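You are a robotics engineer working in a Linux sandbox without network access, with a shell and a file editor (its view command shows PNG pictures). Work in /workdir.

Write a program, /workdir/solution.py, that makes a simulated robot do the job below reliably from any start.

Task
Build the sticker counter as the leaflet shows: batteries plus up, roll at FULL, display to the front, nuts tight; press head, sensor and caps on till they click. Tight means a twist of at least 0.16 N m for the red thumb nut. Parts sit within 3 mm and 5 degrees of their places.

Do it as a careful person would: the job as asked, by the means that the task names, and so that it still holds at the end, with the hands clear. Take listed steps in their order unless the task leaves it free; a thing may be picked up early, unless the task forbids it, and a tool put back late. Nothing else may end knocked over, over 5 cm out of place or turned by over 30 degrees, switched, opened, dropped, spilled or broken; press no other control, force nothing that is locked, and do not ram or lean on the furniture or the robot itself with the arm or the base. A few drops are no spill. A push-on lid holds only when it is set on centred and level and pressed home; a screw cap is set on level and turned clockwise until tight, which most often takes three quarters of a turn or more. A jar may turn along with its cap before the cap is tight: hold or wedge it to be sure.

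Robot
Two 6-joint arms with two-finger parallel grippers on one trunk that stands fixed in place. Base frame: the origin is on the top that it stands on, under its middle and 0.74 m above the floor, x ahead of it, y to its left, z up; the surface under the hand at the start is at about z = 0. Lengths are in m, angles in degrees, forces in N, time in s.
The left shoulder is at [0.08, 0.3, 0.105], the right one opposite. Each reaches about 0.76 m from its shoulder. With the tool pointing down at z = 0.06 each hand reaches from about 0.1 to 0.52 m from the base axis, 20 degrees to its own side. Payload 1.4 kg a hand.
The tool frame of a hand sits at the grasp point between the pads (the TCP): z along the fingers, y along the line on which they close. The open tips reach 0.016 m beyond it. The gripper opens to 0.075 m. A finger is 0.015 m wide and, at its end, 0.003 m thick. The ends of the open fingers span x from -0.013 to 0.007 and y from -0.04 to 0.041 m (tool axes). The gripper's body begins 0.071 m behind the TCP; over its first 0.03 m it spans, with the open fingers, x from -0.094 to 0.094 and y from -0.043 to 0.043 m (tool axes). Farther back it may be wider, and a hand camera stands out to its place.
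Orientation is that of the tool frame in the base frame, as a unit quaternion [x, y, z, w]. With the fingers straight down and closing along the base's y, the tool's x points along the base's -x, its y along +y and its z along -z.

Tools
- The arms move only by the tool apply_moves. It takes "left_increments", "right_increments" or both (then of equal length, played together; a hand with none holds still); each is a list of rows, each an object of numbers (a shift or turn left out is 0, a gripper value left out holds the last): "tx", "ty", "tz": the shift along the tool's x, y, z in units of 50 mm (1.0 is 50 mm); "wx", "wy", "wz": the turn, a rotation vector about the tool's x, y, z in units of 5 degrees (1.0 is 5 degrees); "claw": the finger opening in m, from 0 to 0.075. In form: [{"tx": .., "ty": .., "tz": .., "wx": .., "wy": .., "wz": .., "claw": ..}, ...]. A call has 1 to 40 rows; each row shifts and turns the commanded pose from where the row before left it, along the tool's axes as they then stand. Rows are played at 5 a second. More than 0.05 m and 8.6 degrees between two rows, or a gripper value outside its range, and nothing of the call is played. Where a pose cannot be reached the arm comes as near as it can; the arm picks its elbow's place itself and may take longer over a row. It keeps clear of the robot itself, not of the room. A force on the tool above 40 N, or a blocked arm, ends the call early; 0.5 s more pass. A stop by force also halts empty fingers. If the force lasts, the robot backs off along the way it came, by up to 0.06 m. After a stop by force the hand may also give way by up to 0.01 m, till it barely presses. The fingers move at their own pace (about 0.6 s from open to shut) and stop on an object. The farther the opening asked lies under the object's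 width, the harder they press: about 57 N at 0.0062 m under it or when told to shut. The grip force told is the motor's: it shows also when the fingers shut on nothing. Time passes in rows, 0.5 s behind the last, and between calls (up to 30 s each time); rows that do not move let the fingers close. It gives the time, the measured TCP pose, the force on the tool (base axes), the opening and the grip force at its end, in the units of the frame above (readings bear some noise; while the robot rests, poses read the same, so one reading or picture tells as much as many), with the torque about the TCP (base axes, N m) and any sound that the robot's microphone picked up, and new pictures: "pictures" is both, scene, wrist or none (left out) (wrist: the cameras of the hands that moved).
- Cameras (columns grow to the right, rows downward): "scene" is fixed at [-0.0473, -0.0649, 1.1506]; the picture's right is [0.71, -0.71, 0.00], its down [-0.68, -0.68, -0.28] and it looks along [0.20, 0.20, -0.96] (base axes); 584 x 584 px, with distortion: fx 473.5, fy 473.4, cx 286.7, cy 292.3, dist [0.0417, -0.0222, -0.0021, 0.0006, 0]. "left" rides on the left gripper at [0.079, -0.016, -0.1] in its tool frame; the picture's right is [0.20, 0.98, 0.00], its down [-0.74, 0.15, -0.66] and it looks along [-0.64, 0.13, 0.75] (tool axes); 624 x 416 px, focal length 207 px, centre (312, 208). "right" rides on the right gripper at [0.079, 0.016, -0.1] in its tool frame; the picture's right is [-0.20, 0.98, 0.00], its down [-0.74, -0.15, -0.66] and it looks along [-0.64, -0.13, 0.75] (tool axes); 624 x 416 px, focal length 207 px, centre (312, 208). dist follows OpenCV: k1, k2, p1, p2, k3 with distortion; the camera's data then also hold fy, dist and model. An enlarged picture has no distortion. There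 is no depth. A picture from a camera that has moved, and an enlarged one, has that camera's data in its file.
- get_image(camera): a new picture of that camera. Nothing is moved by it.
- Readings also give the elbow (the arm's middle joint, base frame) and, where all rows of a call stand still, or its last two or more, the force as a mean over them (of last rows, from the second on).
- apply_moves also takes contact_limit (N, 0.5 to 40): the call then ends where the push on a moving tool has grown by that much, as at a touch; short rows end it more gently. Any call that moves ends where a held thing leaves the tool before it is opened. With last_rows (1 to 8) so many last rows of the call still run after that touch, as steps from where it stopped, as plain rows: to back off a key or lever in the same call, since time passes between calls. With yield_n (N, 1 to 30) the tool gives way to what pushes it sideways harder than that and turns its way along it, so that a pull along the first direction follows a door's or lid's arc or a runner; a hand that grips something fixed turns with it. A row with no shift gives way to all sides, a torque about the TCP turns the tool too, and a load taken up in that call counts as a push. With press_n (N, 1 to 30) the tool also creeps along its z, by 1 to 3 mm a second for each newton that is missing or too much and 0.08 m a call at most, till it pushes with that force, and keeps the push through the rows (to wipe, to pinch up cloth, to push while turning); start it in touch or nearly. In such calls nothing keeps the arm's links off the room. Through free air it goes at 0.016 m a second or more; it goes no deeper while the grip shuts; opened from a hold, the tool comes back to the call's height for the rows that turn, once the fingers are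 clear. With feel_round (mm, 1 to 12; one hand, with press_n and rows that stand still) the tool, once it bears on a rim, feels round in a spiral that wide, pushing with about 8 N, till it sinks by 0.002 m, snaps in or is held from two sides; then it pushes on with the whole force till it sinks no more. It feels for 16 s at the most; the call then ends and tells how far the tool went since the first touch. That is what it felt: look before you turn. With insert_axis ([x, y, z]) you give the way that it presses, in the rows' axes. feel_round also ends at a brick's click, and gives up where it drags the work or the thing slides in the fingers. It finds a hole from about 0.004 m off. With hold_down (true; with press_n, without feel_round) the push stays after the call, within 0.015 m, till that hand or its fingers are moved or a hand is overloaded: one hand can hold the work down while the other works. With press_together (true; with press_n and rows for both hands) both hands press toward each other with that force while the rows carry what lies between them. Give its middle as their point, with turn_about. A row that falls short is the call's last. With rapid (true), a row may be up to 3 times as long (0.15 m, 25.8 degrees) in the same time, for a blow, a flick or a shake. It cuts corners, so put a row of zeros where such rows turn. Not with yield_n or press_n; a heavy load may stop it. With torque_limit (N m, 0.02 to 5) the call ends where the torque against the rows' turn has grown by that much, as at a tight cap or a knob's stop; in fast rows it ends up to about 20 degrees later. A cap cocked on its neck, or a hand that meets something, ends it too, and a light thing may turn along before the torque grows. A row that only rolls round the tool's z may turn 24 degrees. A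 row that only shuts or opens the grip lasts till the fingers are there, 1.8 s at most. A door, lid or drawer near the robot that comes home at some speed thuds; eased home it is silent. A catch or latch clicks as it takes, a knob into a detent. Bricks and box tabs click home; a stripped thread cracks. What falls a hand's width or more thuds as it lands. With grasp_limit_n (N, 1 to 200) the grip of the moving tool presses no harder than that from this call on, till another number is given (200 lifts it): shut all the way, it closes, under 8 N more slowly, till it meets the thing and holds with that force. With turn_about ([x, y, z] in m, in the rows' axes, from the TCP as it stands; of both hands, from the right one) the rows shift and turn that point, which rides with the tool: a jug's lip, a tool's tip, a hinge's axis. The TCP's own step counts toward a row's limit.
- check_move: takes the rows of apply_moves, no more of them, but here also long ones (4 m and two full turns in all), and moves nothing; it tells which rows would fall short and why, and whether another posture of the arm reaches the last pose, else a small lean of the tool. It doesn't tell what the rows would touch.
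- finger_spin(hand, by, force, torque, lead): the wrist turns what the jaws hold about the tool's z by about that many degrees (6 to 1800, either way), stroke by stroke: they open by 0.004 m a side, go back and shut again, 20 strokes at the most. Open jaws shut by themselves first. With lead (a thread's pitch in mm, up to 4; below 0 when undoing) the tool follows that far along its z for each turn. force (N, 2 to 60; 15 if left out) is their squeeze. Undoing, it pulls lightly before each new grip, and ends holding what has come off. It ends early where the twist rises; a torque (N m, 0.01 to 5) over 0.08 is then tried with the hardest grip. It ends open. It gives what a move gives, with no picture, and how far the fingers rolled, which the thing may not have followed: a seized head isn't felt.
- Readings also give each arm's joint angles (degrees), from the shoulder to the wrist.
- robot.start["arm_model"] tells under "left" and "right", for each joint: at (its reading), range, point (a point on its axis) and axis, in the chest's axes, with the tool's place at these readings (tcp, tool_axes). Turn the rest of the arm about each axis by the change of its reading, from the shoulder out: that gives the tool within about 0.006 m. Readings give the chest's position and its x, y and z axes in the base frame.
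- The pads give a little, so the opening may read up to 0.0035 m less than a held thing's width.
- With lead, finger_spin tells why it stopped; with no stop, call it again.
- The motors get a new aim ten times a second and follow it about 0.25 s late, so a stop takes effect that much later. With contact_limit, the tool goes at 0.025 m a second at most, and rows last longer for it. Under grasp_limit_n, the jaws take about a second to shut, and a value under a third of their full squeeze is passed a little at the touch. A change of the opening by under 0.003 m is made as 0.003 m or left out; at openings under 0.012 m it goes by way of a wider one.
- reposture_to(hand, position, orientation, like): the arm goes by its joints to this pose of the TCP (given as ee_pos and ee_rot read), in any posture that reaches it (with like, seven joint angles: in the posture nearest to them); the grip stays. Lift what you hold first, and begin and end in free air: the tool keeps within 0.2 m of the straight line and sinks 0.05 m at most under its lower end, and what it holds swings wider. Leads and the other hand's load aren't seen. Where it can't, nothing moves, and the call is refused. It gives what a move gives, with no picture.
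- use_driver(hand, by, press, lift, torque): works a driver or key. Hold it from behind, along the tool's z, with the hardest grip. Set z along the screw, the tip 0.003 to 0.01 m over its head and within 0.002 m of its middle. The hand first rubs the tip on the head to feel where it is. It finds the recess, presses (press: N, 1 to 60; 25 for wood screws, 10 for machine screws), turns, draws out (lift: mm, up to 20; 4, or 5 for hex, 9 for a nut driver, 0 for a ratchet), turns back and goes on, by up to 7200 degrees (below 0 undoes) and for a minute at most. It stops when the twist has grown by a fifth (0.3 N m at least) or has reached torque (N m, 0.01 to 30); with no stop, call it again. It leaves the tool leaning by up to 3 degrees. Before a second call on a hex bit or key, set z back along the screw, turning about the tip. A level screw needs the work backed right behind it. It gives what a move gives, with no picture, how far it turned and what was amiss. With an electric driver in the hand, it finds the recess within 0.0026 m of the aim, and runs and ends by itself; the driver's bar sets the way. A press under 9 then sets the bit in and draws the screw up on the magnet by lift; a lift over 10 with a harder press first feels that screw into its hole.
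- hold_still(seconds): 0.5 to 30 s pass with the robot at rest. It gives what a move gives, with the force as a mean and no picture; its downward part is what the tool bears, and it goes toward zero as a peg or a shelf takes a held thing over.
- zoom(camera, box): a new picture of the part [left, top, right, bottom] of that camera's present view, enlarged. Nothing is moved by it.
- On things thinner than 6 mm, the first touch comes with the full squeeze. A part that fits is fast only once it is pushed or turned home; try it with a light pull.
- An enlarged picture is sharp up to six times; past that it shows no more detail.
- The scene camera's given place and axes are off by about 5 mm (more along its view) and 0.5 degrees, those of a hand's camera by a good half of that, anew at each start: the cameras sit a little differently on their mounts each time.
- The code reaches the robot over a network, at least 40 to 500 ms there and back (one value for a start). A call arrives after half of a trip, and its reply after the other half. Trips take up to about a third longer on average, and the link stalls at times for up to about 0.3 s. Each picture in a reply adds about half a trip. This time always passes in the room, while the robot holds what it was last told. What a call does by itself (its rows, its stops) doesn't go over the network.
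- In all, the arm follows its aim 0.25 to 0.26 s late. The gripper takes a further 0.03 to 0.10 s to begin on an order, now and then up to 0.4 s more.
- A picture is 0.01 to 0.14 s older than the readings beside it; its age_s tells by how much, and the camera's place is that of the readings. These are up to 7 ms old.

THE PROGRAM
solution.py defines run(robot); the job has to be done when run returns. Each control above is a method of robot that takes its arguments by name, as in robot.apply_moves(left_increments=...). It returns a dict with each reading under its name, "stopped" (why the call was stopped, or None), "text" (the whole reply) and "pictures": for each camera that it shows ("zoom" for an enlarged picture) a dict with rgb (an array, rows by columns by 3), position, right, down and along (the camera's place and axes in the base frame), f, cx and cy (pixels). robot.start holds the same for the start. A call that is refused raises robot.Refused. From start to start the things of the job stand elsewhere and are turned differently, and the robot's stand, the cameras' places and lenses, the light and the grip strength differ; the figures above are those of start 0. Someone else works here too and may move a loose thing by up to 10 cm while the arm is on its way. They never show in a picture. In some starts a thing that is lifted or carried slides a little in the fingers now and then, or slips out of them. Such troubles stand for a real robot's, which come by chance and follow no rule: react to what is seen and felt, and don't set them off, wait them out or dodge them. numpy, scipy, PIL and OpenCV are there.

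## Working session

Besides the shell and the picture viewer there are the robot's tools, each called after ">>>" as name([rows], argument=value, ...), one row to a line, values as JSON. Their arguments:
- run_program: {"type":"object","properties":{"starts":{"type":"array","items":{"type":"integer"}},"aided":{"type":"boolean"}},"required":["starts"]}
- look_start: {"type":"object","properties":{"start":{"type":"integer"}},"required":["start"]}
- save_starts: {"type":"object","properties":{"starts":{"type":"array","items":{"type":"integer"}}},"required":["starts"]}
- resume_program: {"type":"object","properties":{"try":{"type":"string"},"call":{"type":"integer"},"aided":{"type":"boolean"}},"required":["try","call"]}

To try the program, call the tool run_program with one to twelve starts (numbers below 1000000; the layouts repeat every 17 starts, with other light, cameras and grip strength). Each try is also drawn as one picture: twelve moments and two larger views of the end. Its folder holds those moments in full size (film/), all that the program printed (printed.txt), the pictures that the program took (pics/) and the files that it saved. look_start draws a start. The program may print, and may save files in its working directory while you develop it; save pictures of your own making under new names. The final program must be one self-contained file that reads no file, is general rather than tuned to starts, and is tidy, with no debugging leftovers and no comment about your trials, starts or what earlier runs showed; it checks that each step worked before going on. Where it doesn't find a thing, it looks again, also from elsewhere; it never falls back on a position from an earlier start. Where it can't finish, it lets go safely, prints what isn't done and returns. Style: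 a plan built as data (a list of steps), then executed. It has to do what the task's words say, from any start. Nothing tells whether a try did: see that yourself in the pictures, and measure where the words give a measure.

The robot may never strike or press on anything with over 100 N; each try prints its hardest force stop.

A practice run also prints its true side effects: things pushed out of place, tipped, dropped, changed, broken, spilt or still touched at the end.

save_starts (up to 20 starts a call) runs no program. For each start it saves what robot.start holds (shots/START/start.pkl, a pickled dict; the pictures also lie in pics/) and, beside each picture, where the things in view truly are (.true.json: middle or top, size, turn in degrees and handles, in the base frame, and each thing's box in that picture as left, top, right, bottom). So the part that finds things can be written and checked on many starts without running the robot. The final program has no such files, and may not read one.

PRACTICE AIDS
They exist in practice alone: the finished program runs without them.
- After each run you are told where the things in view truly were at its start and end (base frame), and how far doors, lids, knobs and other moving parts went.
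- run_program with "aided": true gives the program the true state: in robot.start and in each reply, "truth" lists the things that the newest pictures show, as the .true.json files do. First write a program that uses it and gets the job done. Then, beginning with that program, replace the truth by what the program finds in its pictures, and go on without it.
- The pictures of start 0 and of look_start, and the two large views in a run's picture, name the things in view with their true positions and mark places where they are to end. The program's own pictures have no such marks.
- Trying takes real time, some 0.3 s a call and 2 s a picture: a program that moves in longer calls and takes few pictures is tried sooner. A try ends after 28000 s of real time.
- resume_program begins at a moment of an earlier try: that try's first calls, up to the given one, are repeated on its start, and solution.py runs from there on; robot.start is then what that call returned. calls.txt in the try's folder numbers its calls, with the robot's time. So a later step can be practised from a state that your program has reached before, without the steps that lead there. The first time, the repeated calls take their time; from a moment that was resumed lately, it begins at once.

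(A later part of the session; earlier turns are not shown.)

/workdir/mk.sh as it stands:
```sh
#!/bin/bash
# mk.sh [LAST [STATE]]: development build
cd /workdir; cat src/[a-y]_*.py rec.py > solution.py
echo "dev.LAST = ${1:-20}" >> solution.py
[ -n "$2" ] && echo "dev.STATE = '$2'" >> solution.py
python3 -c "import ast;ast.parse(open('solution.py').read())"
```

View /workdir/v/a.png

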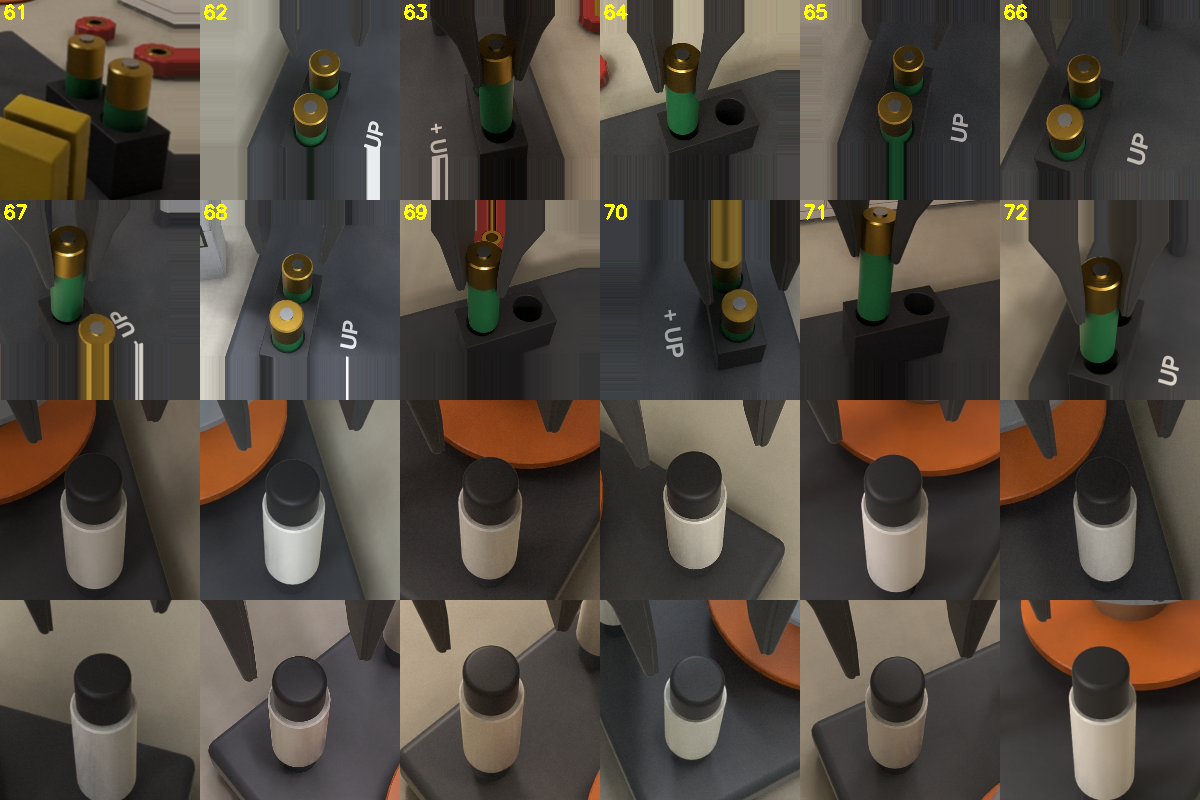

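```bash
cd /workdir; ./mk.sh; cat x3.py >> solution.py; echo "dev.CPU=600; dev.WALL=3600" >> solution.py; python3 -c "import ast;ast.parse(open('solution.py').read())"
```

```text
(no output)
```

>>> run_program(starts=[61,62,63,64,65,67,69,70], aided=true)

```text
start 61: the program ran to its end; ended at 1375 s after 659 calls; force stops 0; side effects: none; picture: runs/027_start61/film.png
truly, at the start (base frame, m): sticker counter base middle [0.335, -0.18, 0.05], turned -90.0 degrees; brass thrust bush middle [0.146, 0.102, 0.006], turned 151.0 degrees; orange reel platter middle [0.298, 0.028, 0.018], turned -172.0 degrees; clear top flange middle [0.149, -0.128, 0.008], turned 142.0 degrees; brass thrust bush middle [0.208, -0.033, 0.006], turned 173.0 degrees; orange reel platter middle [0.465, 0.096, 0.018], turned -127.0 degrees; clear top flange middle [0.446, -0.662, 0.008], turned -166.0 degrees; full sticker roll middle [0.328, 0.264, 0.017], turned 48.0 degrees; empty card core middle [0.117, -0.025, 0.017], turned -82.0 degrees; white guide roller middle [0.353, -0.594, 0.018], turned -19.0 degrees; white guide roller middle [0.376, -0.363, 0.018], turned -73.0 degrees; white guide roller middle [0.075, -0.462, 0.018], turned 127.0 degrees; green battery middle [0.447, -0.159, 0.025], turned -61.0 degrees; green battery middle [0.395, -0.493, 0.025], turned -41.0 degrees; red thumb nut middle [0.477, -0.039, 0.007], turned 154.0 degrees; red thumb nut middle [0.481, -0.095, 0.007], turned 96.0 degrees
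truly, at the end (base frame, m): sticker counter base middle [0.335, -0.18, 0.05], turned -90.0 degrees; brass thrust bush middle [0.328, -0.092, 0.042], turned 113.0 degrees; orange reel platter middle [0.357, -0.095, 0.05], turned 156.0 degrees; clear top flange middle [0.149, -0.128, 0.008], turned 142.0 degrees; orange reel platter middle [0.468, -0.019, 0.02], turned 33.0 degrees; clear top flange middle [0.446, -0.662, 0.008], turned -166.0 degrees; full sticker roll middle [0.358, -0.095, 0.064], turned 4.0 degrees; empty card core middle [0.117, -0.025, 0.017], turned -82.0 degrees; white guide roller middle [0.376, -0.363, 0.018], turned -73.0 degrees; white guide roller middle [0.075, -0.462, 0.018], turned 127.0 degrees; green battery middle [0.447, -0.159, 0.025], turned -61.0 degrees; red thumb nut middle [0.481, -0.095, 0.007], turned 96.0 degrees; black pin cap middle [0.265, -0.361, 0.006], turned 117.0 degrees; black pin cap middle [0.424, -0.392, 0.006], turned 43.0 degrees; black pin cap middle [0.153, -0.232, 0.006], turned -127.0 degrees; yellow fork sensor middle [0.483, -0.234, 0.027], turned 28.0 degrees
bush 1: DROPPED 56
platter 1: DROPPED 177
full roll: DROPPED 304
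full roll: the roll is not seen in its place 365
full roll: the roll is not seen in its place 408
full roll: the roll is not seen in its place 442
full roll: the roll is not seen in its place 479
full roll: the roll is not seen in its place 520
full roll: the roll is not seen in its place 553
full roll: the roll is not seen in its place 587
full roll: the roll is not seen in its place 622
full roll: the roll is not seen in its place 659
CRASH 659

start 62: the program ran to its end; ended at 1411 s after 611 calls; force stops 0; side effects: none; picture: runs/027_start62/film.png
truly, at the start (base frame, m): sticker counter base middle [0.349, -0.181, 0.05], turned -92.0 degrees; brass thrust bush middle [0.111, 0.066, 0.006], turned -168.0 degrees; orange reel platter middle [0.229, 0.33, 0.018], turned -179.0 degrees; clear top flange middle [0.283, -0.392, 0.008], turned 165.0 degrees; brass thrust bush middle [0.254, 0.015, 0.006], turned 57.0 degrees; orange reel platter middle [0.417, 0.088, 0.018], turned -161.0 degrees; clear top flange middle [0.404, -0.395, 0.008], turned -178.0 degrees; full sticker roll middle [0.301, 0.156, 0.017], turned 24.0 degrees; empty card core middle [0.167, -0.035, 0.017], turned 109.0 degrees; white guide roller middle [0.387, -0.684, 0.018], turned 53.0 degrees; white guide roller middle [0.299, -0.601, 0.018], turned 103.0 degrees; white guide roller middle [0.473, -0.324, 0.018], turned 39.0 degrees; green battery middle [0.485, -0.521, 0.025], turned 18.0 degrees; green battery middle [0.16, -0.544, 0.025], turned 30.0 degrees; red thumb nut middle [0.483, -0.05, 0.007], turned 43.0 degrees; red thumb nut middle [0.473, -0.122, 0.007], turned -158.0 degrees
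truly, at the end (base frame, m): sticker counter base middle [0.349, -0.181, 0.05], turned -92.0 degrees; brass thrust bush middle [0.111, 0.066, 0.006], turned -168.0 degrees; orange reel platter middle [0.229, 0.33, 0.018], turned -179.0 degrees; clear top flange middle [0.283, -0.392, 0.008], turned 165.0 degrees; brass thrust bush middle [0.254, 0.015, 0.006], turned 58.0 degrees; orange reel platter middle [0.417, 0.088, 0.018], turned -161.0 degrees; clear top flange middle [0.404, -0.395, 0.008], turned -178.0 degrees; full sticker roll middle [0.301, 0.156, 0.017], turned 24.0 degrees; empty card core middle [0.167, -0.035, 0.017], turned 109.0 degrees; white guide roller middle [0.387, -0.684, 0.018], turned 53.0 degrees; white guide roller middle [0.299, -0.601, 0.018], turned 103.0 degrees; white guide roller middle [0.473, -0.323, 0.018], turned 40.0 degrees; green battery middle [0.392, -0.171, 0.045], turned 178.0 degrees; green battery middle [0.391, -0.195, 0.045], turned -155.0 degrees; red thumb nut middle [0.483, -0.05, 0.007], turned 43.0 degrees; red thumb nut middle [0.473, -0.122, 0.007], turned -158.0 degrees
battery 1: DROPPED 81
battery 2: DROPPED 202
sensor: DROPPED 343
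head: DROPPED 459
cap 1: DROPPED 564
ALL OK 611

start 63: the program ran to its end; ended at 1355 s after 514 calls; force stops 0; side effects: none; picture: runs/027_start63/film.png
truly, at the start (base frame, m): sticker counter base middle [0.329, -0.012, 0.05], turned -89.0 degrees; orange reel platter middle [0.215, 0.248, 0.018], turned 96.0 degrees; clear top flange middle [0.048, -0.137, 0.008], turned -76.0 degrees; brass thrust bush middle [0.465, 0.197, 0.006], turned 59.0 degrees; orange reel platter middle [0.229, 0.401, 0.018], turned 18.0 degrees; clear top flange middle [0.399, -0.213, 0.008], turned 177.0 degrees; full sticker roll middle [0.43, 0.402, 0.017], turned -30.0 degrees; empty card core middle [0.43, 0.286, 0.017], turned 101.0 degrees; white guide roller middle [0.217, -0.12, 0.018], turned -33.0 degrees; white guide roller middle [0.498, -0.053, 0.018], turned 162.0 degrees; white guide roller middle [0.479, -0.338, 0.018], turned -80.0 degrees; green battery middle [0.471, -0.233, 0.025], turned 37.0 degrees; green battery middle [0.493, -0.441, 0.025], turned 28.0 degrees; red thumb nut middle [0.469, 0.078, 0.007], turned 23.0 degrees; red thumb nut middle [0.495, 0.006, 0.007], turned 175.0 degrees; black pin cap middle [0.456, -0.436, 0.006], turned 161.0 degrees
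truly, at the end (base frame, m): sticker counter base middle [0.329, -0.012, 0.05], turned -89.0 degrees; brass thrust bush middle [0.223, 0.16, 0.006], turned 171.0 degrees; orange reel platter middle [0.215, 0.248, 0.018], turned 96.0 degrees; clear top flange middle [0.048, -0.137, 0.008], turned -76.0 degrees; brass thrust bush middle [0.465, 0.197, 0.006], turned 59.0 degrees; orange reel platter middle [0.229, 0.401, 0.018], turned 18.0 degrees; clear top flange middle [0.399, -0.213, 0.008], turned 177.0 degrees; full sticker roll middle [0.43, 0.402, 0.017], turned -30.0 degrees; white guide roller middle [0.276, -0.071, 0.052], turned 38.0 degrees; white guide roller middle [0.275, 0.05, 0.052], turned 83.0 degrees; white guide roller middle [0.479, -0.338, 0.018], turned -80.0 degrees; green battery middle [0.471, -0.233, 0.025], turned 37.0 degrees; green battery middle [0.493, -0.441, 0.025], turned 28.0 degrees; red thumb nut middle [0.469, 0.079, 0.007], turned 23.0 degrees; red thumb nut middle [0.495, 0.006, 0.007], turned 175.0 degrees; black pin cap middle [0.434, -0.156, 0.007], turned -90.0 degrees
roller 1: DROPPED 61
roller 1: the roller slipped out of the fingers 130
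cap 1: DROPPED 193
roller 2: DROPPED 350
cap 2: DROPPED 447
CRASH 514

start 64: the program ran to its end; ended at 1184 s after 467 calls; force stops 0; side effects: sc head is still touched; picture: runs/027_start64/film.png
truly, at the start (base frame, m): sticker counter base middle [0.355, 0.126, 0.05], turned -90.0 degrees; brass thrust bush middle [0.301, 0.595, 0.006], turned 154.0 degrees; orange reel platter middle [0.099, 0.502, 0.018], turned 8.0 degrees; clear top flange middle [0.113, 0.029, 0.008], turned -175.0 degrees; brass thrust bush middle [0.238, 0.231, 0.006], turned -43.0 degrees; orange reel platter middle [0.3, 0.372, 0.018], turned -72.0 degrees; clear top flange middle [0.565, -0.161, 0.008], turned 16.0 degrees; full sticker roll middle [0.46, 0.446, 0.017], turned -159.0 degrees; empty card core middle [0.299, 0.513, 0.017], turned -108.0 degrees; white guide roller middle [0.266, -0.045, 0.018], turned -18.0 degrees; white guide roller middle [0.387, -0.056, 0.018], turned 169.0 degrees; white guide roller middle [0.485, -0.147, 0.018], turned -34.0 degrees; green battery middle [0.384, -0.129, 0.025], turned 77.0 degrees; green battery middle [0.472, -0.033, 0.025], turned 65.0 degrees; red thumb nut middle [0.39, 0.387, 0.007], turned 27.0 degrees; red thumb nut middle [0.474, 0.18, 0.007], turned 37.0 degrees
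truly, at the end (base frame, m): sticker counter base middle [0.355, 0.126, 0.05], turned -90.0 degrees; brass thrust bush middle [0.301, 0.595, 0.006], turned 154.0 degrees; orange reel platter middle [0.099, 0.502, 0.018], turned 8.0 degrees; clear top flange middle [0.113, 0.029, 0.007], turned -175.0 degrees; orange reel platter middle [0.3, 0.372, 0.018], turned -72.0 degrees; clear top flange middle [0.565, -0.161, 0.008], turned 16.0 degrees; full sticker roll middle [0.46, 0.446, 0.017], turned -159.0 degrees; empty card core middle [0.299, 0.513, 0.017], turned -108.0 degrees; white guide roller middle [0.266, -0.045, 0.018], turned -18.0 degrees; white guide roller middle [0.385, -0.049, 0.008], turned 174.0 degrees; white guide roller middle [0.485, -0.147, 0.018], turned -34.0 degrees; red thumb nut middle [0.39, 0.387, 0.007], turned 27.0 degrees; red thumb nut middle [0.474, 0.18, 0.007], turned 37.0 degrees; black pin cap middle [0.2, -0.232, 0.006], turned 26.0 degrees; black pin cap middle [0.45, -0.096, 0.006], turned -157.0 degrees; black pin cap middle [0.129, -0.092, 0.006], turned -157.0 degrees
battery 1: DROPPED 52
battery 2: DROPPED 163
sensor: DROPPED 253
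head: DROPPED 351
CRASH 467

start 65: the program ran to its end; ended at 722 s after 380 calls; force stops 0; side effects: none; picture: runs/027_start65/film.png
truly, at the start (base frame, m): sticker counter base middle [0.333, 0.108, 0.05], turned -82.0 degrees; brass thrust bush middle [0.439, 0.465, 0.006], turned 165.0 degrees; orange reel platter middle [0.192, 0.35, 0.018], turned -50.0 degrees; clear top flange middle [0.215, -0.366, 0.008], turned -22.0 degrees; brass thrust bush middle [0.197, 0.475, 0.006], turned -36.0 degrees; orange reel platter middle [0.395, 0.326, 0.018], turned 164.0 degrees; clear top flange middle [0.144, 0.058, 0.008], turned 16.0 degrees; full sticker roll middle [0.371, 0.465, 0.017], turned -85.0 degrees; empty card core middle [0.339, 0.592, 0.017], turned 13.0 degrees; white guide roller middle [0.108, -0.167, 0.018], turned -95.0 degrees; white guide roller middle [0.574, -0.18, 0.018], turned -50.0 degrees; white guide roller middle [0.3, -0.331, 0.018], turned 2.0 degrees; green battery middle [0.404, -0.108, 0.025], turned 15.0 degrees; green battery middle [0.117, -0.074, 0.025], turned -38.0 degrees; red thumb nut middle [0.482, 0.082, 0.007], turned 104.0 degrees; red thumb nut middle [0.471, 0.218, 0.007], turned 2.0 degrees
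truly, at the end (base frame, m): sticker counter base middle [0.333, 0.108, 0.05], turned -82.0 degrees; orange reel platter middle [0.344, 0.195, 0.05], turned -166.0 degrees; clear top flange middle [0.215, -0.366, 0.008], turned -22.0 degrees; brass thrust bush middle [0.366, 0.026, 0.026], turned 109.0 degrees; orange reel platter middle [0.395, 0.326, 0.018], turned 164.0 degrees; clear top flange middle [0.344, 0.194, 0.078], turned 18.0 degrees; full sticker roll middle [0.344, 0.196, 0.053], turned -139.0 degrees; empty card core middle [0.366, 0.027, 0.049], turned 52.0 degrees; white guide roller middle [0.108, -0.167, 0.018], turned -95.0 degrees; white guide roller middle [0.574, -0.18, 0.018], turned -50.0 degrees; white guide roller middle [0.3, -0.331, 0.018], turned 2.0 degrees; green battery middle [0.404, -0.108, 0.025], turned 15.0 degrees; red thumb nut middle [0.482, 0.081, 0.007], turned 105.0 degrees; red thumb nut middle [0.471, 0.218, 0.007], turned 2.0 degrees; black pin cap middle [0.45, -0.263, 0.006], turned 105.0 degrees; black pin cap middle [0.464, -0.06, 0.006], turned 57.0 degrees
bush 1: DROPPED 55
platter 1: DROPPED 102
full roll: DROPPED 150
flange 1: DROPPED 194
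bush 2: DROPPED 243
empty core: DROPPED 297
ALL OK 380

start 67: the program ran to its end; ended at 1125 s after 405 calls; force stops 0; side effects: none; picture: runs/027_start67/film.png
truly, at the start (base frame, m): sticker counter base middle [0.275, 0.004, 0.05], turned 2.0 degrees; brass thrust bush middle [0.32, 0.358, 0.006], turned -112.0 degrees; orange reel platter middle [0.336, 0.168, 0.018], turned 84.0 degrees; clear top flange middle [0.523, -0.335, 0.008], turned -114.0 degrees; brass thrust bush middle [0.227, 0.337, 0.006], turned 97.0 degrees; orange reel platter middle [0.419, 0.302, 0.018], turned -153.0 degrees; clear top flange middle [0.409, -0.166, 0.008], turned -100.0 degrees; full sticker roll middle [0.399, 0.418, 0.017], turned -122.0 degrees; empty card core middle [0.137, 0.191, 0.017], turned -23.0 degrees; white guide roller middle [0.409, -0.426, 0.018], turned -140.0 degrees; white guide roller middle [0.233, -0.366, 0.018], turned 131.0 degrees; white guide roller middle [0.284, -0.402, 0.018], turned 177.0 degrees; green battery middle [0.294, -0.232, 0.025], turned -135.0 degrees; green battery middle [0.261, -0.445, 0.025], turned 50.0 degrees; red thumb nut middle [0.478, 0.182, 0.007], turned 177.0 degrees; red thumb nut middle [0.502, -0.006, 0.007], turned -160.0 degrees
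truly, at the end (base frame, m): sticker counter base middle [0.275, 0.004, 0.05], turned 2.0 degrees; brass thrust bush middle [0.32, 0.358, 0.006], turned -112.0 degrees; orange reel platter middle [0.273, 0.208, 0.018], turned 85.0 degrees; clear top flange middle [0.523, -0.335, 0.008], turned -114.0 degrees; brass thrust bush middle [0.227, 0.337, 0.006], turned 97.0 degrees; orange reel platter middle [0.431, 0.314, 0.018], turned -158.0 degrees; clear top flange middle [0.409, -0.166, 0.008], turned -100.0 degrees; full sticker roll middle [0.399, 0.418, 0.017], turned -122.0 degrees; empty card core middle [0.137, 0.191, 0.017], turned -23.0 degrees; white guide roller middle [0.233, -0.366, 0.018], turned 131.0 degrees; green battery middle [0.286, 0.046, 0.045], turned -176.0 degrees; green battery middle [0.261, 0.046, 0.045], turned 52.0 degrees; red thumb nut middle [0.478, 0.182, 0.007], turned 177.0 degrees; red thumb nut middle [0.502, -0.006, 0.007], turned -160.0 degrees; black pin cap middle [0.315, -0.194, 0.006], turned -173.0 degrees; black pin cap middle [0.187, -0.426, 0.006], turned 22.0 degrees
battery 1: DROPPED 84
battery 2: no battery was found 91
battery 2: DROPPED 112
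sensor: DROPPED 232
sensor: there is no clear way 272
sensor: there is no clear way 274
sensor: there is no clear way 274
sensor: there is no clear way 274
head: DROPPED 356
CRASH 405

start 69: the program ran to its end; ended at 797 s after 364 calls; force stops 0; side effects: none; picture: runs/027_start69/film.png
truly, at the start (base frame, m): sticker counter base middle [0.344, 0.127, 0.05], turned -89.0 degrees; orange reel platter middle [0.302, 0.469, 0.018], turned 22.0 degrees; clear top flange middle [0.191, -0.028, 0.008], turned -24.0 degrees; brass thrust bush middle [0.089, 0.576, 0.006], turned 150.0 degrees; orange reel platter middle [0.292, 0.34, 0.018], turned 166.0 degrees; clear top flange middle [0.387, -0.101, 0.008], turned 169.0 degrees; full sticker roll middle [0.435, 0.487, 0.017], turned -32.0 degrees; empty card core middle [0.147, 0.418, 0.017], turned -91.0 degrees; white guide roller middle [0.218, 0.128, 0.018], turned 70.0 degrees; white guide roller middle [0.467, -0.097, 0.018], turned -28.0 degrees; white guide roller middle [0.148, -0.128, 0.018], turned -87.0 degrees; green battery middle [0.615, -0.138, 0.025], turned 146.0 degrees; green battery middle [0.111, -0.118, 0.025], turned 136.0 degrees; red thumb nut middle [0.465, 0.107, 0.007], turned -46.0 degrees; red thumb nut middle [0.46, 0.209, 0.007], turned -167.0 degrees; black pin cap middle [0.396, -0.305, 0.006], turned -28.0 degrees
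truly, at the end (base frame, m): sticker counter base middle [0.344, 0.127, 0.05], turned -89.0 degrees; brass thrust bush middle [0.368, 0.042, 0.026], turned -151.0 degrees; orange reel platter middle [0.365, 0.212, 0.05], turned 115.0 degrees; clear top flange middle [0.365, 0.212, 0.078], turned -32.0 degrees; orange reel platter middle [0.292, 0.34, 0.018], turned 166.0 degrees; clear top flange middle [0.387, -0.101, 0.008], turned 169.0 degrees; full sticker roll middle [0.365, 0.211, 0.053], turned -124.0 degrees; empty card core middle [0.367, 0.045, 0.049], turned 104.0 degrees; white guide roller middle [0.218, 0.128, 0.018], turned 70.0 degrees; white guide roller middle [0.467, -0.097, 0.018], turned -28.0 degrees; white guide roller middle [0.148, -0.128, 0.018], turned -87.0 degrees; green battery middle [0.615, -0.138, 0.025], turned 146.0 degrees; green battery middle [0.111, -0.118, 0.025], turned 136.0 degrees; red thumb nut middle [0.465, 0.107, 0.007], turned -46.0 degrees; red thumb nut middle [0.46, 0.209, 0.007], turned -167.0 degrees; black pin cap middle [0.396, -0.305, 0.006], turned -28.0 degrees
bush 1: DROPPED 55
platter 1: DROPPED 103
full roll: DROPPED 157
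flange 1: DROPPED 203
bush 2: DROPPED 251
empty core: DROPPED 305
ALL OK 364

start 70: the program ran to its end; ended at 1269 s after 492 calls; force stops 0; side effects: none; picture: runs/027_start70/film.png
truly, at the start (base frame, m): sticker counter base middle [0.292, 0.076, 0.05], turned 0.0 degrees; brass thrust bush middle [0.099, 0.407, 0.006], turned -25.0 degrees; orange reel platter middle [0.251, 0.306, 0.018], turned 40.0 degrees; clear top flange middle [0.245, -0.338, 0.008], turned -138.0 degrees; brass thrust bush middle [0.2, 0.44, 0.006], turned 45.0 degrees; orange reel platter middle [0.376, 0.234, 0.018], turned -92.0 degrees; clear top flange middle [0.433, -0.098, 0.008], turned -179.0 degrees; full sticker roll middle [0.487, 0.432, 0.017], turned 20.0 degrees; empty card core middle [0.288, 0.468, 0.017], turned -153.0 degrees; white guide roller middle [0.563, -0.156, 0.018], turned -7.0 degrees; white guide roller middle [0.465, -0.274, 0.018], turned -41.0 degrees; white guide roller middle [0.502, -0.158, 0.018], turned -69.0 degrees; green battery middle [0.347, -0.133, 0.025], turned 88.0 degrees; green battery middle [0.488, -0.217, 0.025], turned -151.0 degrees; red thumb nut middle [0.387, 0.374, 0.007], turned 7.0 degrees; red thumb nut middle [0.484, 0.189, 0.007], turned 45.0 degrees
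truly, at the end (base frame, m): sticker counter base middle [0.292, 0.076, 0.05], turned 0.0 degrees; brass thrust bush middle [0.099, 0.407, 0.006], turned -25.0 degrees; orange reel platter middle [0.251, 0.306, 0.018], turned 40.0 degrees; clear top flange middle [0.245, -0.338, 0.008], turned -138.0 degrees; brass thrust bush middle [0.2, 0.44, 0.006], turned 45.0 degrees; orange reel platter middle [0.374, 0.235, 0.018], turned -92.0 degrees; clear top flange middle [0.433, -0.098, 0.008], turned -179.0 degrees; full sticker roll middle [0.487, 0.432, 0.017], turned 20.0 degrees; empty card core middle [0.288, 0.468, 0.017], turned -153.0 degrees; white guide roller middle [0.563, -0.156, 0.018], turned -7.0 degrees; white guide roller middle [0.12, -0.053, 0.008], turned 63.0 degrees; white guide roller middle [0.502, -0.158, 0.018], turned -69.0 degrees; green battery middle [0.347, -0.133, 0.025], turned 88.0 degrees; green battery middle [0.488, -0.217, 0.025], turned -151.0 degrees; red thumb nut middle [0.207, 0.099, 0.1], turned 176.0 degrees; red thumb nut middle [0.484, 0.188, 0.007], turned 47.0 degrees
head: DROPPED 54
sensor: DROPPED 162
nut 1: DROPPED 232
cap 1: DROPPED 322
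roller 1: DROPPED 456
CRASH 492
```

```bash
cd /workdir; cp old/solution_026.py solution.py; for s in 61 63 64 67 70; do tail -2 runs/027_start$s/notes.txt | head -1 | cut -c1-100; grep -a "Error" runs/027_start$s/notes.txt | head -1; done; cat f.sh; . f.sh; f 027_start61 56 177 | cut -c1-170
```

```text
RuntimeError: WATCHDOG
    if _time.monotonic() - _T0 > dev.WALL or _time.process_time() > dev.CPU: raise RuntimeError('WATCHDOG')
RuntimeError: WATCHDOG
    if _time.monotonic() - _T0 > dev.WALL or _time.process_time() > dev.CPU: raise RuntimeError('WATCHDOG')
RuntimeError: WATCHDOG
    if _time.monotonic() - _T0 > dev.WALL or _time.process_time() > dev.CPU: raise RuntimeError('WATCHDOG')
RuntimeError: WATCHDOG
    if _time.monotonic() - _T0 > dev.WALL or _time.process_time() > dev.CPU: raise RuntimeError('WATCHDOG')
RuntimeError: WATCHDOG
    if _time.monotonic() - _T0 > dev.WALL or _time.process_time() > dev.CPU: raise RuntimeError('WATCHDOG')
f () 
{ 
    awk -v a=$2 -v b=$3 '{n=substr($1,2,length($1)-2)+0} n>=a&&n<=b' runs/$1/notes.txt | grep -v "found\|display" | sed "s/{'contact_limit': \(.\)}/cl\1/; s/np.float64//g; s/  */ /g; s/\[ /[/g; s/the force on the tool changed.*F/F/" | cut -c1-${W:-170}
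}
[56] heard thud
[56] PRINT bush 1: DROPPED
[56] SETBACK DROPPED [array([297.5, 4.4, 116.5])]
[56] state 31 cpu 49 mem 282
[58] look at [297.2 3.8 20. ] right
[58] route 0 short -15.0 ends 40.0 40.0
[61] look at [297.2 3.8 20. ] right
[61] route 0 short -15.0 ends 40.0 40.0
[64] look at [297.2 3.8 20. ] right
[64] route 0 short -15.0 ends 40.0 40.0
[67] look at [430.7 -423.4 14. ] right
[67] route 1 short -2.6 ends 40.0 36.4
[70] inspect bush [430.7 -423.4 14. ] 0.25 -> 0.04 sup 0.09 [-21.3 -25.8 -0. ] [1. 0.2 -0. ]
[70] look at [373.8 -470. 6. ] right
[70] route 0 short -12.3 ends 37.3 40.0
[73] inspect bush [373.8 -470. 6. ] 0.19 -> 0.12 sup 0.14 [2.9 -2.3 8. ] [-1. -0.1 -0. ]
[73] look at [469.3 -221.1 6. ] right
[73] route 0 short -11.5 ends 40.0 38.9
[76] inspect bush [469.3 -221.1 6. ] 0.17 -> 0.68 sup 0.48 [6.5 -15.5 8. ] [-1. -0.1 -0. ]
[76] route 0 short -14.8 ends 39.8 40.0
[77] route 0 short -15.0 ends 40.0 40.0
[79] route 0 short -15.0 ends 40.0 40.0
[81] route 0 short -15.0 ends 40.0 40.0
[83] route 0 short -15.0 ends 40.0 40.0
[85] route 0 short -15.0 ends 40.0 40.0
[87] route 0 short -15.0 ends 40.0 40.0
[89] route 0 short -15.0 ends 40.0 40.0
[91] route 0 short -15.0 ends 40.0 40.0
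[93] route 0 short -15.0 ends 40.0 40.0
[94] route 0 short -15.0 ends 40.0 40.0
[96] route 0 short -15.0 ends 40.0 40.0
[98] route 0 short -15.0 ends 40.0 40.0
[100] route 0 short -15.0 ends 40.0 40.0
[102] route 0 short -15.0 ends 40.0 40.0
[104] route 0 short -15.0 ends 40.0 40.0
[106] route 0 short -15.0 ends 40.0 40.0
[108] route 0 short -15.0 ends 40.0 40.0
[110] look at [282.5 -460. 20. ] right
[110] route 0 short -15.0 ends 40.0 40.0
[114] look at [463.8 -477. 14. ] right
[114] route 0 short -15.0 ends 40.0 40.0
[117] inspect bush [463.8 -477. 14. ] 0.17 -> 0.40 sup 0.36 [2.2 12.6 -0. ] [0.2 1. -0. ]
[117] look at [332.5 -457.5 20. ] right
[117] route 0 short -14.8 ends 40.0 40.0
[120] look at [382.5 -462.5 20. ] right
[120] route 0 short -15.0 ends 40.0 40.0
[123] look at [432.5 -467.5 20. ] right
[123] route 0 short -15.0 ends 40.0 40.0
[126] look at [475. -495. 20.] right
[126] route 0 short -15.0 ends 40.0 40.0
[129] look at [290. 500. 20.] left
[129] route 0 short -15.0 ends 40.0 40.0
[130] route 0 short -6.3 ends 40.0 31.3
[133] look at [257.5 550. 20. ] left
[133] route 0 short -4.1 ends 40.0 29.1
[136] look at [192.5 -742.5 20. ] right
[136] route 0 short -5.0 ends 30.0 40.0
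[137] route 0 short -11.8 ends 40.0 36.8
[140] look at [530. 655. 20.] left
[140] route 0 short -12.5 ends 37.5 40.0
[141] route 0 short -13.9 ends 40.0 38.9
[144] direct 3.8 27 22
[144] chosen 3.8 right f0 -120 5 right f0 -150 5 [359.1 -94.9 20. ] [0. 0. 1.]
[144] route 0 short -15.0 ends 40.0 40.0
[145] route 2 short -2.8 ends 40.0 27.8
[147] hover 0 sup 0.70 [1. 0.6 2.7] [0.4 0.2 0. ]
[150] settled 1 [0.4 0.4 -1. ] bias [1. 0.6 0.4]
[151] gripped 26.3 F [-0.4 -0.7 -0.8]
[152] route 1 short -2.0 ends 36.2 7.6
[155] in hand sup 0.79 n 225 [-0.3 -0.2 0. -0.1 -0. -0.1] 9
[155] base sup 0.74 n 400 [-0.1 0.6 0. -0.7 0.2 0.2] 0 0 1
[158] settled 2 [-0.2 0.1 -0.3] bias [0.9 0.4 -0.3]
[158] over 102.8 [0.1 0.3] tilt [-0.1 -0.2] F [-1.2 -0.6 -0.6] w 26.3
[162] in hand sup 0.82 n 224 [-0.1 -0. 0. -0. 0. -0. ] 9
[162] base sup 0.78 n 444 [-0.1 0.5 -0. -0.7 0.3 1. ] 0 0 1
[163] settled 1 [-0.1 0.2 1. ] bias [-0.5 0.5 0.9]
[163] over 86.8 [0.2 0.1] tilt [-0. 0.1] F [0.8 1.1 -0.1] w 26.3
[164] stopped at 19.2 [0.4 0.9] tilt [0.2 0. ] F [-1.4 -1.8 -0.4] w 26.2
[167] placed sup 0.64 n 250 col 0.82 [-0.8 -0.4 -1. ]
[167] PLATTER 1
[167] direct 5.5 23 23
[167] chosen 5.5 left f0 150 27 left f0 135 27 [359.4 -94.3 32. ] [0. 0. 1.]
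[167] route 1 short -2.0 ends 17.4 40.0
[168] route 0 short -2.0 ends 40.0 17.5
[170] hover 0 sup 0.62 [3.5 -1.6 -0.8] [0.2 0.7 -0. ]
[174] settled 2 [0. -0.2 -0.9] bias [-0.1 -1.7 -0.3]
[175] gripped 23.4 F [-0.8 0.7 -0.5]
[176] route 1 short -2.0 ends 29.8 7.0
[177] PRINT platter 1: DROPPED
[177] SETBACK DROPPED [array([358.2, -92.9, 110.2])]
[177] state 32 cpu 298 mem 361
```

```bash
cd /workdir; . f.sh; f 027_start67 84 405 | grep -v "route . short -\|settled\|over \|stopped at\|in hand\|  base\| base sup\|direct" | cut -c1-150
```

```text
[84] PRINT battery 1: DROPPED
[84] SETBACK DROPPED [array([266.2, 47.6, 78.7])]
[84] state 31 cpu 148 mem 327
[87] look at [261.9 45.1 55.5] left
[91] placed sup 0.76 n 111 col 0.81 [-0.2 0.6 0.4]
[91] BATTERY 2
[91] state 32 cpu 149 mem 327
[93] look at [265.2 46.1 20. ] left
[96] look at [265.2 46.1 20. ] left
[99] look at [265.2 46.1 20. ] left
[102] chosen 2.2 right f0 -135 0 right f0 167 0 [285.9 45.9 20.5] [0. 0. 1.]
[110] gripped 13 F [0.1 -0.4 -0.8]
[112] heard thud
[112] PRINT battery 2: DROPPED
[112] SETBACK DROPPED [array([315.7, -102.2, 113.3])]
[112] state 33 cpu 156 mem 327
[114] look at [311.5 -105.1 20. ] right
[117] look at [311.5 -105.1 20. ] left
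[121] look at [311.5 -105.1 20. ] left
[124] look at [331.1 -122.4 7. ] right
[128] inspect battery [331.1 -122.4 7. ] 0.48 -> 0.91 sup 0.61 [-1.1 -1.6 0. ] [0.5 0.9 -0. ]
[128] look at [330. -124. 7.] right
[131] inspect battery [331.1 -122.4 7. ] 0.48 -> 0.93 sup 0.72 [0.1 1.1 -0. ] [0.5 0.9 -0. ]
[131] ends 50.8 0.0
[131] ends 63.7 0.0
[131] chosen 17.4 right f0 -119 105 right f0 -60 105 [232.5 128.3 7. ] [-0.5 0.9 0. ]
[137] gripped 12.7 F [-1.1 -0.5 -0.1]
[138] route 12 short 1.1 ends 36.3 13.1
[141] down at 8.6 askew 0
[142] down at 7.5 askew 0
[144] look at [218.7 150. 7. ] left
[148] inspect battery [218.7 150. 7. ] 1.00 -> 0.96 sup 0.73 [2. -4.7 -0. ] [-0.5 0.9 0. ]
[148] look at [220.7 145.2 7. ] right
[152] inspect battery [218.7 150. 7. ] 1.00 -> 0.98 sup 0.68 [3.3 -2. -0. ] [-0.5 0.9 0. ]
[152] ends 74.1 0.0
[152] ends 24.4 0.0
[152] chosen 14.0 left f0 119 -90 left f0 -150 -90 [241.7 162.5 7. ] [-0.9 -0.5 0. ]
[159] gripped 13 F [0.4 0. 0.7]
[163] down at 0.3 askew 1
[165] look at [220.4 148.9 7. ] left
[168] inspect battery [220.4 148.9 7. ] 1.00 -> 0.94 sup 0.75 [1.6 -3.4 -0. ] [-0.9 -0.5 -0. ]
[168] look at [222. 145.5 7. ] right
[172] inspect battery [220.4 148.9 7. ] 1.00 -> 0.94 sup 0.75 [2.8 -1.3 -0. ] [-0.9 -0.5 -0. ]
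[172] ends 68.1 0.0
[172] ends 8.1 0.0
[172] chosen 10.7 left f0 -150 -49 left f0 150 -42 [180. 490. 0.] [0. 0. 1.]
[181] gripped 12.5 F [0.5 0.1 0.1]
[185] down at 4.3 askew 7
[187] look at [175. 492.2 25. ] left
[190] inspect battery [175. 492.2 25. ] 1.00 -> 0.98 sup 0.73 [5.7 -2.2 -0. ] [-0. 0. 1.]
[190] look at [180.7 490. 25. ] left
[193] inspect battery [175. 492.2 25. ] 1.00 -> 0.99 sup 0.79 [5.8 -0. -0. ] [0. -0. 1.]
[193] ends 67.5 0.0
[193] ends 88.7 0.0
[193] chosen 2.0 left f0 -120 0 left f0 152 0 [285.9 45.9 20.5] [0. 0. 1.]
[199] gripped 13 F [-1.1 -0.5 2.7]
[215] seen 47.4 [1.4 0.4] tilt [-0. -0.2] F [0.2 -0.9 2.8] w 13.0
[220] rubbed 45.8 [0.6 1.5] tilt [-0. -0.3] F [0.9 -0.9 -0.5] w 13.0
[224] placed sup 0.80 n 274 col 0.35 [0.1 1.2 2. ]
[224] SENSOR
[224] chosen 0.4 left f3 171 5 left f3 92 5 [274.9 -50.9 20. ] [0. 0. 1.]
[230] gripped 21.3 F [0.4 0.6 0.3]
[232] heard thud
[232] PRINT sensor: DROPPED
[232] SETBACK DROPPED [array([355. , 167.3, 153.7])]
[232] state 34 cpu 217 mem 327
[235] look at [346.3 171. 20. ] left
[238] look at [346.3 171. 20. ] left
[241] look at [346.3 171. 20. ] left
[244] look at [355.5 268.8 11. ] left
[247] inspect sensor [355.5 268.8 11. ] 0.38 -> 0.85 sup 0.71 [-4. -3.9 0. ] [0.1 1. 0. ]
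[247] look at [351.6 264.9 11. ] left
[250] inspect sensor [355.5 268.8 11. ] 0.38 -> 0.84 sup 0.80 [-1.3 -2.5 0. ] [0.2 1. -0. ]
[250] ends 100.1 79.5
[250] ends 133.2 103.5
[250] chosen 12.9 left f0 -99 95 left f0 -0 95 [127. -130. 11.] [-1. 0. 0.]
[258] gripped 25.5 F [-1. -0.7 -0.1]
[259] route 30 short -2.0 ends 32.3 11.8
[263] down at 1.9 askew 1
[265] look at [99.6 -130.4 11. ] left
[265] route 107 short 10.4 ends 12.9 40.0
[268] inspect sensor [99.6 -130.4 11. ] 1.00 -> 0.86 sup 0.78 [-0.7 0.2 0. ] [-1. -0. 0.]
[268] look at [98.9 -130.2 11. ] right
[272] inspect sensor [99.6 -130.4 11. ] 1.00 -> 0.81 sup 0.73 [-1.9 1.2 -0. ] [-1. -0. 0.]
[272] ends 131.1 100.0
[272] ends 88.7 64.4
[272] chosen 9.5 right f0 1 59 right f0 -150 47 [350. -380. 0.] [0. 0. 1.]
[272] route 148 short 132.9 ends 29.3 18.2
[272] PRINT sensor: there is no clear way
[272] SETBACK there is no clear way []
[272] state 35 cpu 324 mem 327
[274] chosen 15.5 right f0 1 59 right f0 -150 47 [350. -380. 0.] [0. 0. 1.]
[274] route 148 short 133.7 ends 30.5 18.2
[274] PRINT sensor: there is no clear way
[274] SETBACK there is no clear way []
[274] state 36 cpu 333 mem 327
[274] chosen 21.5 right f0 1 59 right f0 -150 47 [350. -380. 0.] [0. 0. 1.]
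[274] route 148 short 133.7 ends 30.5 18.2
[274] PRINT sensor: there is no clear way
[274] SETBACK there is no clear way []
[274] state 37 cpu 343 mem 327
[274] chosen 27.5 right f0 1 59 right f0 -150 47 [350. -380. 0.] [0. 0. 1.]
[274] route 148 short 133.7 ends 30.5 18.2
[274] PRINT sensor: there is no clear way
[274] SETBACK there is no clear way []
[274] state 38 cpu 352 mem 327
[274] chosen 18.3 right f0 1 105 right f0 -150 83 [306.6 -483.5 11. ] [0.9 0.5 0. ]
[281] gripped 25.3 F [0.4 0.8 -0.4]
[282] route 17 short 1.6 ends 8.4 10.4
[287] down at -0.5 askew 22
[289] look at [351.9 -456.9 11. ] right
[292] inspect sensor [351.9 -456.9 11. ] 1.00 -> 0.89 sup 0.70 [2.4 0.2 0. ] [0.9 0.5 0. ]
[292] look at [354.3 -456.7 11. ] right
[295] inspect sensor [351.9 -456.9 11. ] 1.00 -> 0.84 sup 0.70 [2.5 -0.3 -0. ] [0.9 0.5 -0. ]
[295] ends 124.9 94.4
[295] ends 106.5 79.8
[295] chosen 10.5 right f0 -150 65 right f0 90 53 [350. -380. 0.] [0. 0. 1.]
[302] gripped 25 F [-0.3 0.2 -0.4]
[306] down at 0.3 askew 12
[308] look at [348.1 -378.9 27. ] right
[311] inspect sensor [348.1 -378.9 27. ] 1.00 -> 0.80 sup 0.67 [0.3 6.4 -0. ] [-0. -0. -1.]
[311] look at [348.4 -372.6 27. ] right
[314] inspect sensor [348.1 -378.9 27. ] 1.00 -> 0.85 sup 0.61 [2.3 7.1 -0. ] [-0. 0. -1.]
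[314] ends 70.8 97.7
[314] ends 96.0 111.1
[314] chosen 0.4 right f0 -89 0 right f0 -178 0 [274.9 -50.9 20. ] [0. 0. 1.]
[321] gripped 25 F [-1.2 -0.5 -0.9]
[334] seen 29.8 [0.1 -2. ] tilt [-0.3 0.5] F [0.2 -0.5 0. ] w 25.0
[341] heard snap
[341] right {'press_n': 28} F [4.7 -0.1 25.8]
[346] placed sup 0.69 n 414 col 0.82 [-0.3 0.2 0.5]
[346] HEAD
[346] chosen 0.8 right f1 -153 10 right f1 -88 10 [271.6 47.7 20. ] [0. 0. 1.]
[354] gripped 54.5 F [-0.9 0.5 -0.5]
[356] PRINT head: DROPPED
[356] SETBACK DROPPED [array([288.6, -41.6, 120.5])]
[356] state 39 cpu 410 mem 327
[357] look at [286.4 -44.1 20. ] right
[360] look at [286.4 -44.1 20. ] left
[364] look at [286.4 -44.1 20. ] left
[367] look at [305.6 -114.2 27.4] right
[371] inspect head [305.6 -114.2 27.4] 0.18 -> 0.32 sup 0.30 [-4. 10. 0.] [-0.1 1. -0. ]
[405] look at [275.3 678.7 31. ] left
[405] Traceback (most recent call last):
[405] PRINT CRASH ^^^^^^^^^^^^^^^^^^^^^^^^^^^^^^
```

```bash
cd /workdir; awk '{n=substr($1,2,length($1)-2)+0} n<=102' runs/027_start67/notes.txt | grep -v "route . short -\|settled\|over \|stopped at\|in hand\| base sup\|direct\|display" | sed 's/  */ /g' | cut -c1-130
```

```text
[3] mount left 0.94 [ 4.3 -0.3 -1. ]
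[6] mount right 0.91 [-1. 0.4 -1.5]
[40] base [275.3 3.5] 1.92 llllrrrr
[40] found platter [418. 301.2 18. ] [0. 0. 1.] 0.84
[40] found platter [335.4 168.2 18. ] [-0. -0. 1.] 0.81
[40] found flange [ 522.5 -335.1 7.5] [-0. -0. 1.] 0.89
[40] found flange [ 409. -166.8 7.5] [0. 0. 1.] 0.89
[40] found roll [399.2 417.4 17. ] [0. 0. 1.] 0.79
[40] found head [ 230.9 -210.6 31. ] [0. 0. 1.] 0.80
[40] found sensor [312.6 295.7 27. ] [-0. 0. 1.] 0.83
[40] found nut [477.8 181.8 6.6] [-0. -0. 1.] 0.69
[40] found nut [502.1 -6.1 6.6] [-0. -0. 1.] 0.45
[40] found battery [ 262.1 -447.1 25. ] [-0. -0. 1.] 0.94
[40] found core [138.1 190.3 17. ] [ 0. -0. 1.] 0.68
[40] found bush [320. 357.8 6. ] [0. 0. 1.] 0.83
[40] found bush [226.7 336.7 6. ] [0. 0. 1.] 0.81
[40] found cap [ 315.1 -193.8 6. ] [-0. -0. 1.] 0.91
[40] found cap [ 282.4 -146. 6. ] [-0. -0. 1.] 0.89
[40] found cap [ 188. -428.8 6. ] [0. 0. 1.] 0.86
[40] found roller [ 234.1 -367.5 18. ] [-0. 0. 1.] 0.84
[40] found roller [ 284.5 -402.5 18. ] [ 0. -0. 1.] 0.82
[40] found roller [ 409.4 -425.7 18. ] [-0. -0. 1.] 0.68
[40] look at [502.1 -6.1 6.6] right
[43] inspect nut [502.1 -6.1 6.6] 0.45 -> 0.77 sup 0.65 [1.9 0. 0. ] [-0. -0. 1.]
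[43] look at [ 297.5 -235. 20. ] right
[46] look at [430. 457.5 20. ] left
[50] look at [447.5 625. 20. ] left
[53] look at [450. 675. 20.] left
[56] look at [257.5 605. 20. ] left
[59] look at [260. 660. 20.] left
[62] look at [262.5 710. 20. ] left
[65] look at [447.5 725. 20. ] left
[68] look at [260. 762.5 20. ] left
[71] look at [ 230.9 -210.6 40. ] right
[75] head [ 230.9 -210.6] -63 evidence 2.9
[75] state 0 cpu 146 mem 327
[75] BATTERY 1
[75] chosen 2.1 right f0 -180 0 right f0 -178 0 [261.9 45.1 20.5] [0. 0. 1.]
[75] route 13 short -2.0 ends 26.6 18.5
[82] gripped 13 F [-0.5 1. -0.7]
[84] PRINT battery 1: DROPPED
[84] SETBACK DROPPED [array([266.2, 47.6, 78.7])]
[84] state 31 cpu 148 mem 327
[87] look at [261.9 45.1 55.5] left
[91] placed sup 0.76 n 111 col 0.81 [-0.2 0.6 0.4]
[91] BATTERY 2
[91] PRINT battery 2: no battery was found
[91] SETBACK no battery was found []
[91] state 32 cpu 149 mem 327
[93] look at [265.2 46.1 20. ] left
[96] look at [265.2 46.1 20. ] left
[99] look at [265.2 46.1 20. ] left
[102] found battery [ 293. -233.4 25. ] [ 0. -0. 1.] 0.88
[102] chosen 2.2 right f0 -135 0 right f0 167 0 [285.9 45.9 20.5] [0. 0. 1.]
 File "solution.py", line 2470, in run
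 _run(_Rec(robot))
 ~~~~^^^^^^^^^^^^^
 File "solution.py", line 2506, in _run
 if not job.persist(step): failed.append(step.name); job.leave()
 ~~~~~~~~~~~^^^^^^
 File "solution.py", line 2356, in persist
 self.recover(step, setbacks[-1])
 ~~~~~~~~~~~~^^^^^^^^^^^^^^^^^^^^
 File "solution.py", line 2342, in recover
 self.search(step.kind)
 ~~~~~~~~~~~^^^^^^^^^^^
 File "solution.py", line 1961, in search
 self.take_stock(views + more, [kind], 10)
 ~~~~~~~~~~~~~~~^^^^^^^^^^^^^^^^^^^^^^^^^^
 File "solution.py", line 1932, in take_stock
 newest, place = [view for part in doubtful for view in self.inspect(part)], None
 ~~~~~~~~~~~~^^^^^^
 File "solution.py", line 1903, in inspect
 views += self.look_at(middle_of(kind, T), max(part.radius, part.height / 3) + 0.035, along)
 ~~~~~~~~~~~~^^^^^^^^^^^^^^^^^^^^^^^^^^^^^^^^^^^^^^^^^^^^^^^^^^^^^^^^^^^^^^^^^^^^^^
 File "solution.py", line 1893, in look_at
 self.travel(arm, T, 0.0)
 ~~~~~~~~~~~^^^^^^^^^^^^^
 File "solution.py", line 1772, in travel
 if not mover.follow(joints, 0.025 if mover.load else 0.04, claw=claw):
 ~~~~~~~~~~~~^^^^^^^^^^^^^^^^^^^^^^^^^^^^^^^^^^^^^^^^^^^^^^^^^^
 File "solution.py", line 2482, in follow
 if self.load is None or not _armed[0]: return _follow(self, joints, step, **options)
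 ~~~~~~~^^^^^^^^^^^^^^^^^^^^^^^^^^^^^^^
 File "solution.py", line 1179, in follow
 done = self.play(aims[1:], **options)
 File "solution.py", line 1159, in play
 self.take(self.call("apply_moves", **{f"{self.side}_increments": rows[k:k + 40]}, **options))
 ~~~~~~~~~^^^^^^^^^^^^^^^^^^^^^^^^^^^^^^^^^^^^^^^^^^^^^^^^^^^^^^^^^^^^^^^^^^^^^^^^^
 File "solution.py", line 1126, in call
 reply = getattr(self.robot, control)(**arguments)
 File "solution.py", line 2408, in call
 if _time.monotonic() - _T0 > dev.WALL or _time.process_time() > dev.CPU: raise RuntimeError('WATCHDOG')
 ^^^^^^^^^^^^^^^^^^^^^^^^^^^^^^
RuntimeError: WATCHDOG

RuntimeError: WATCHDOG
```

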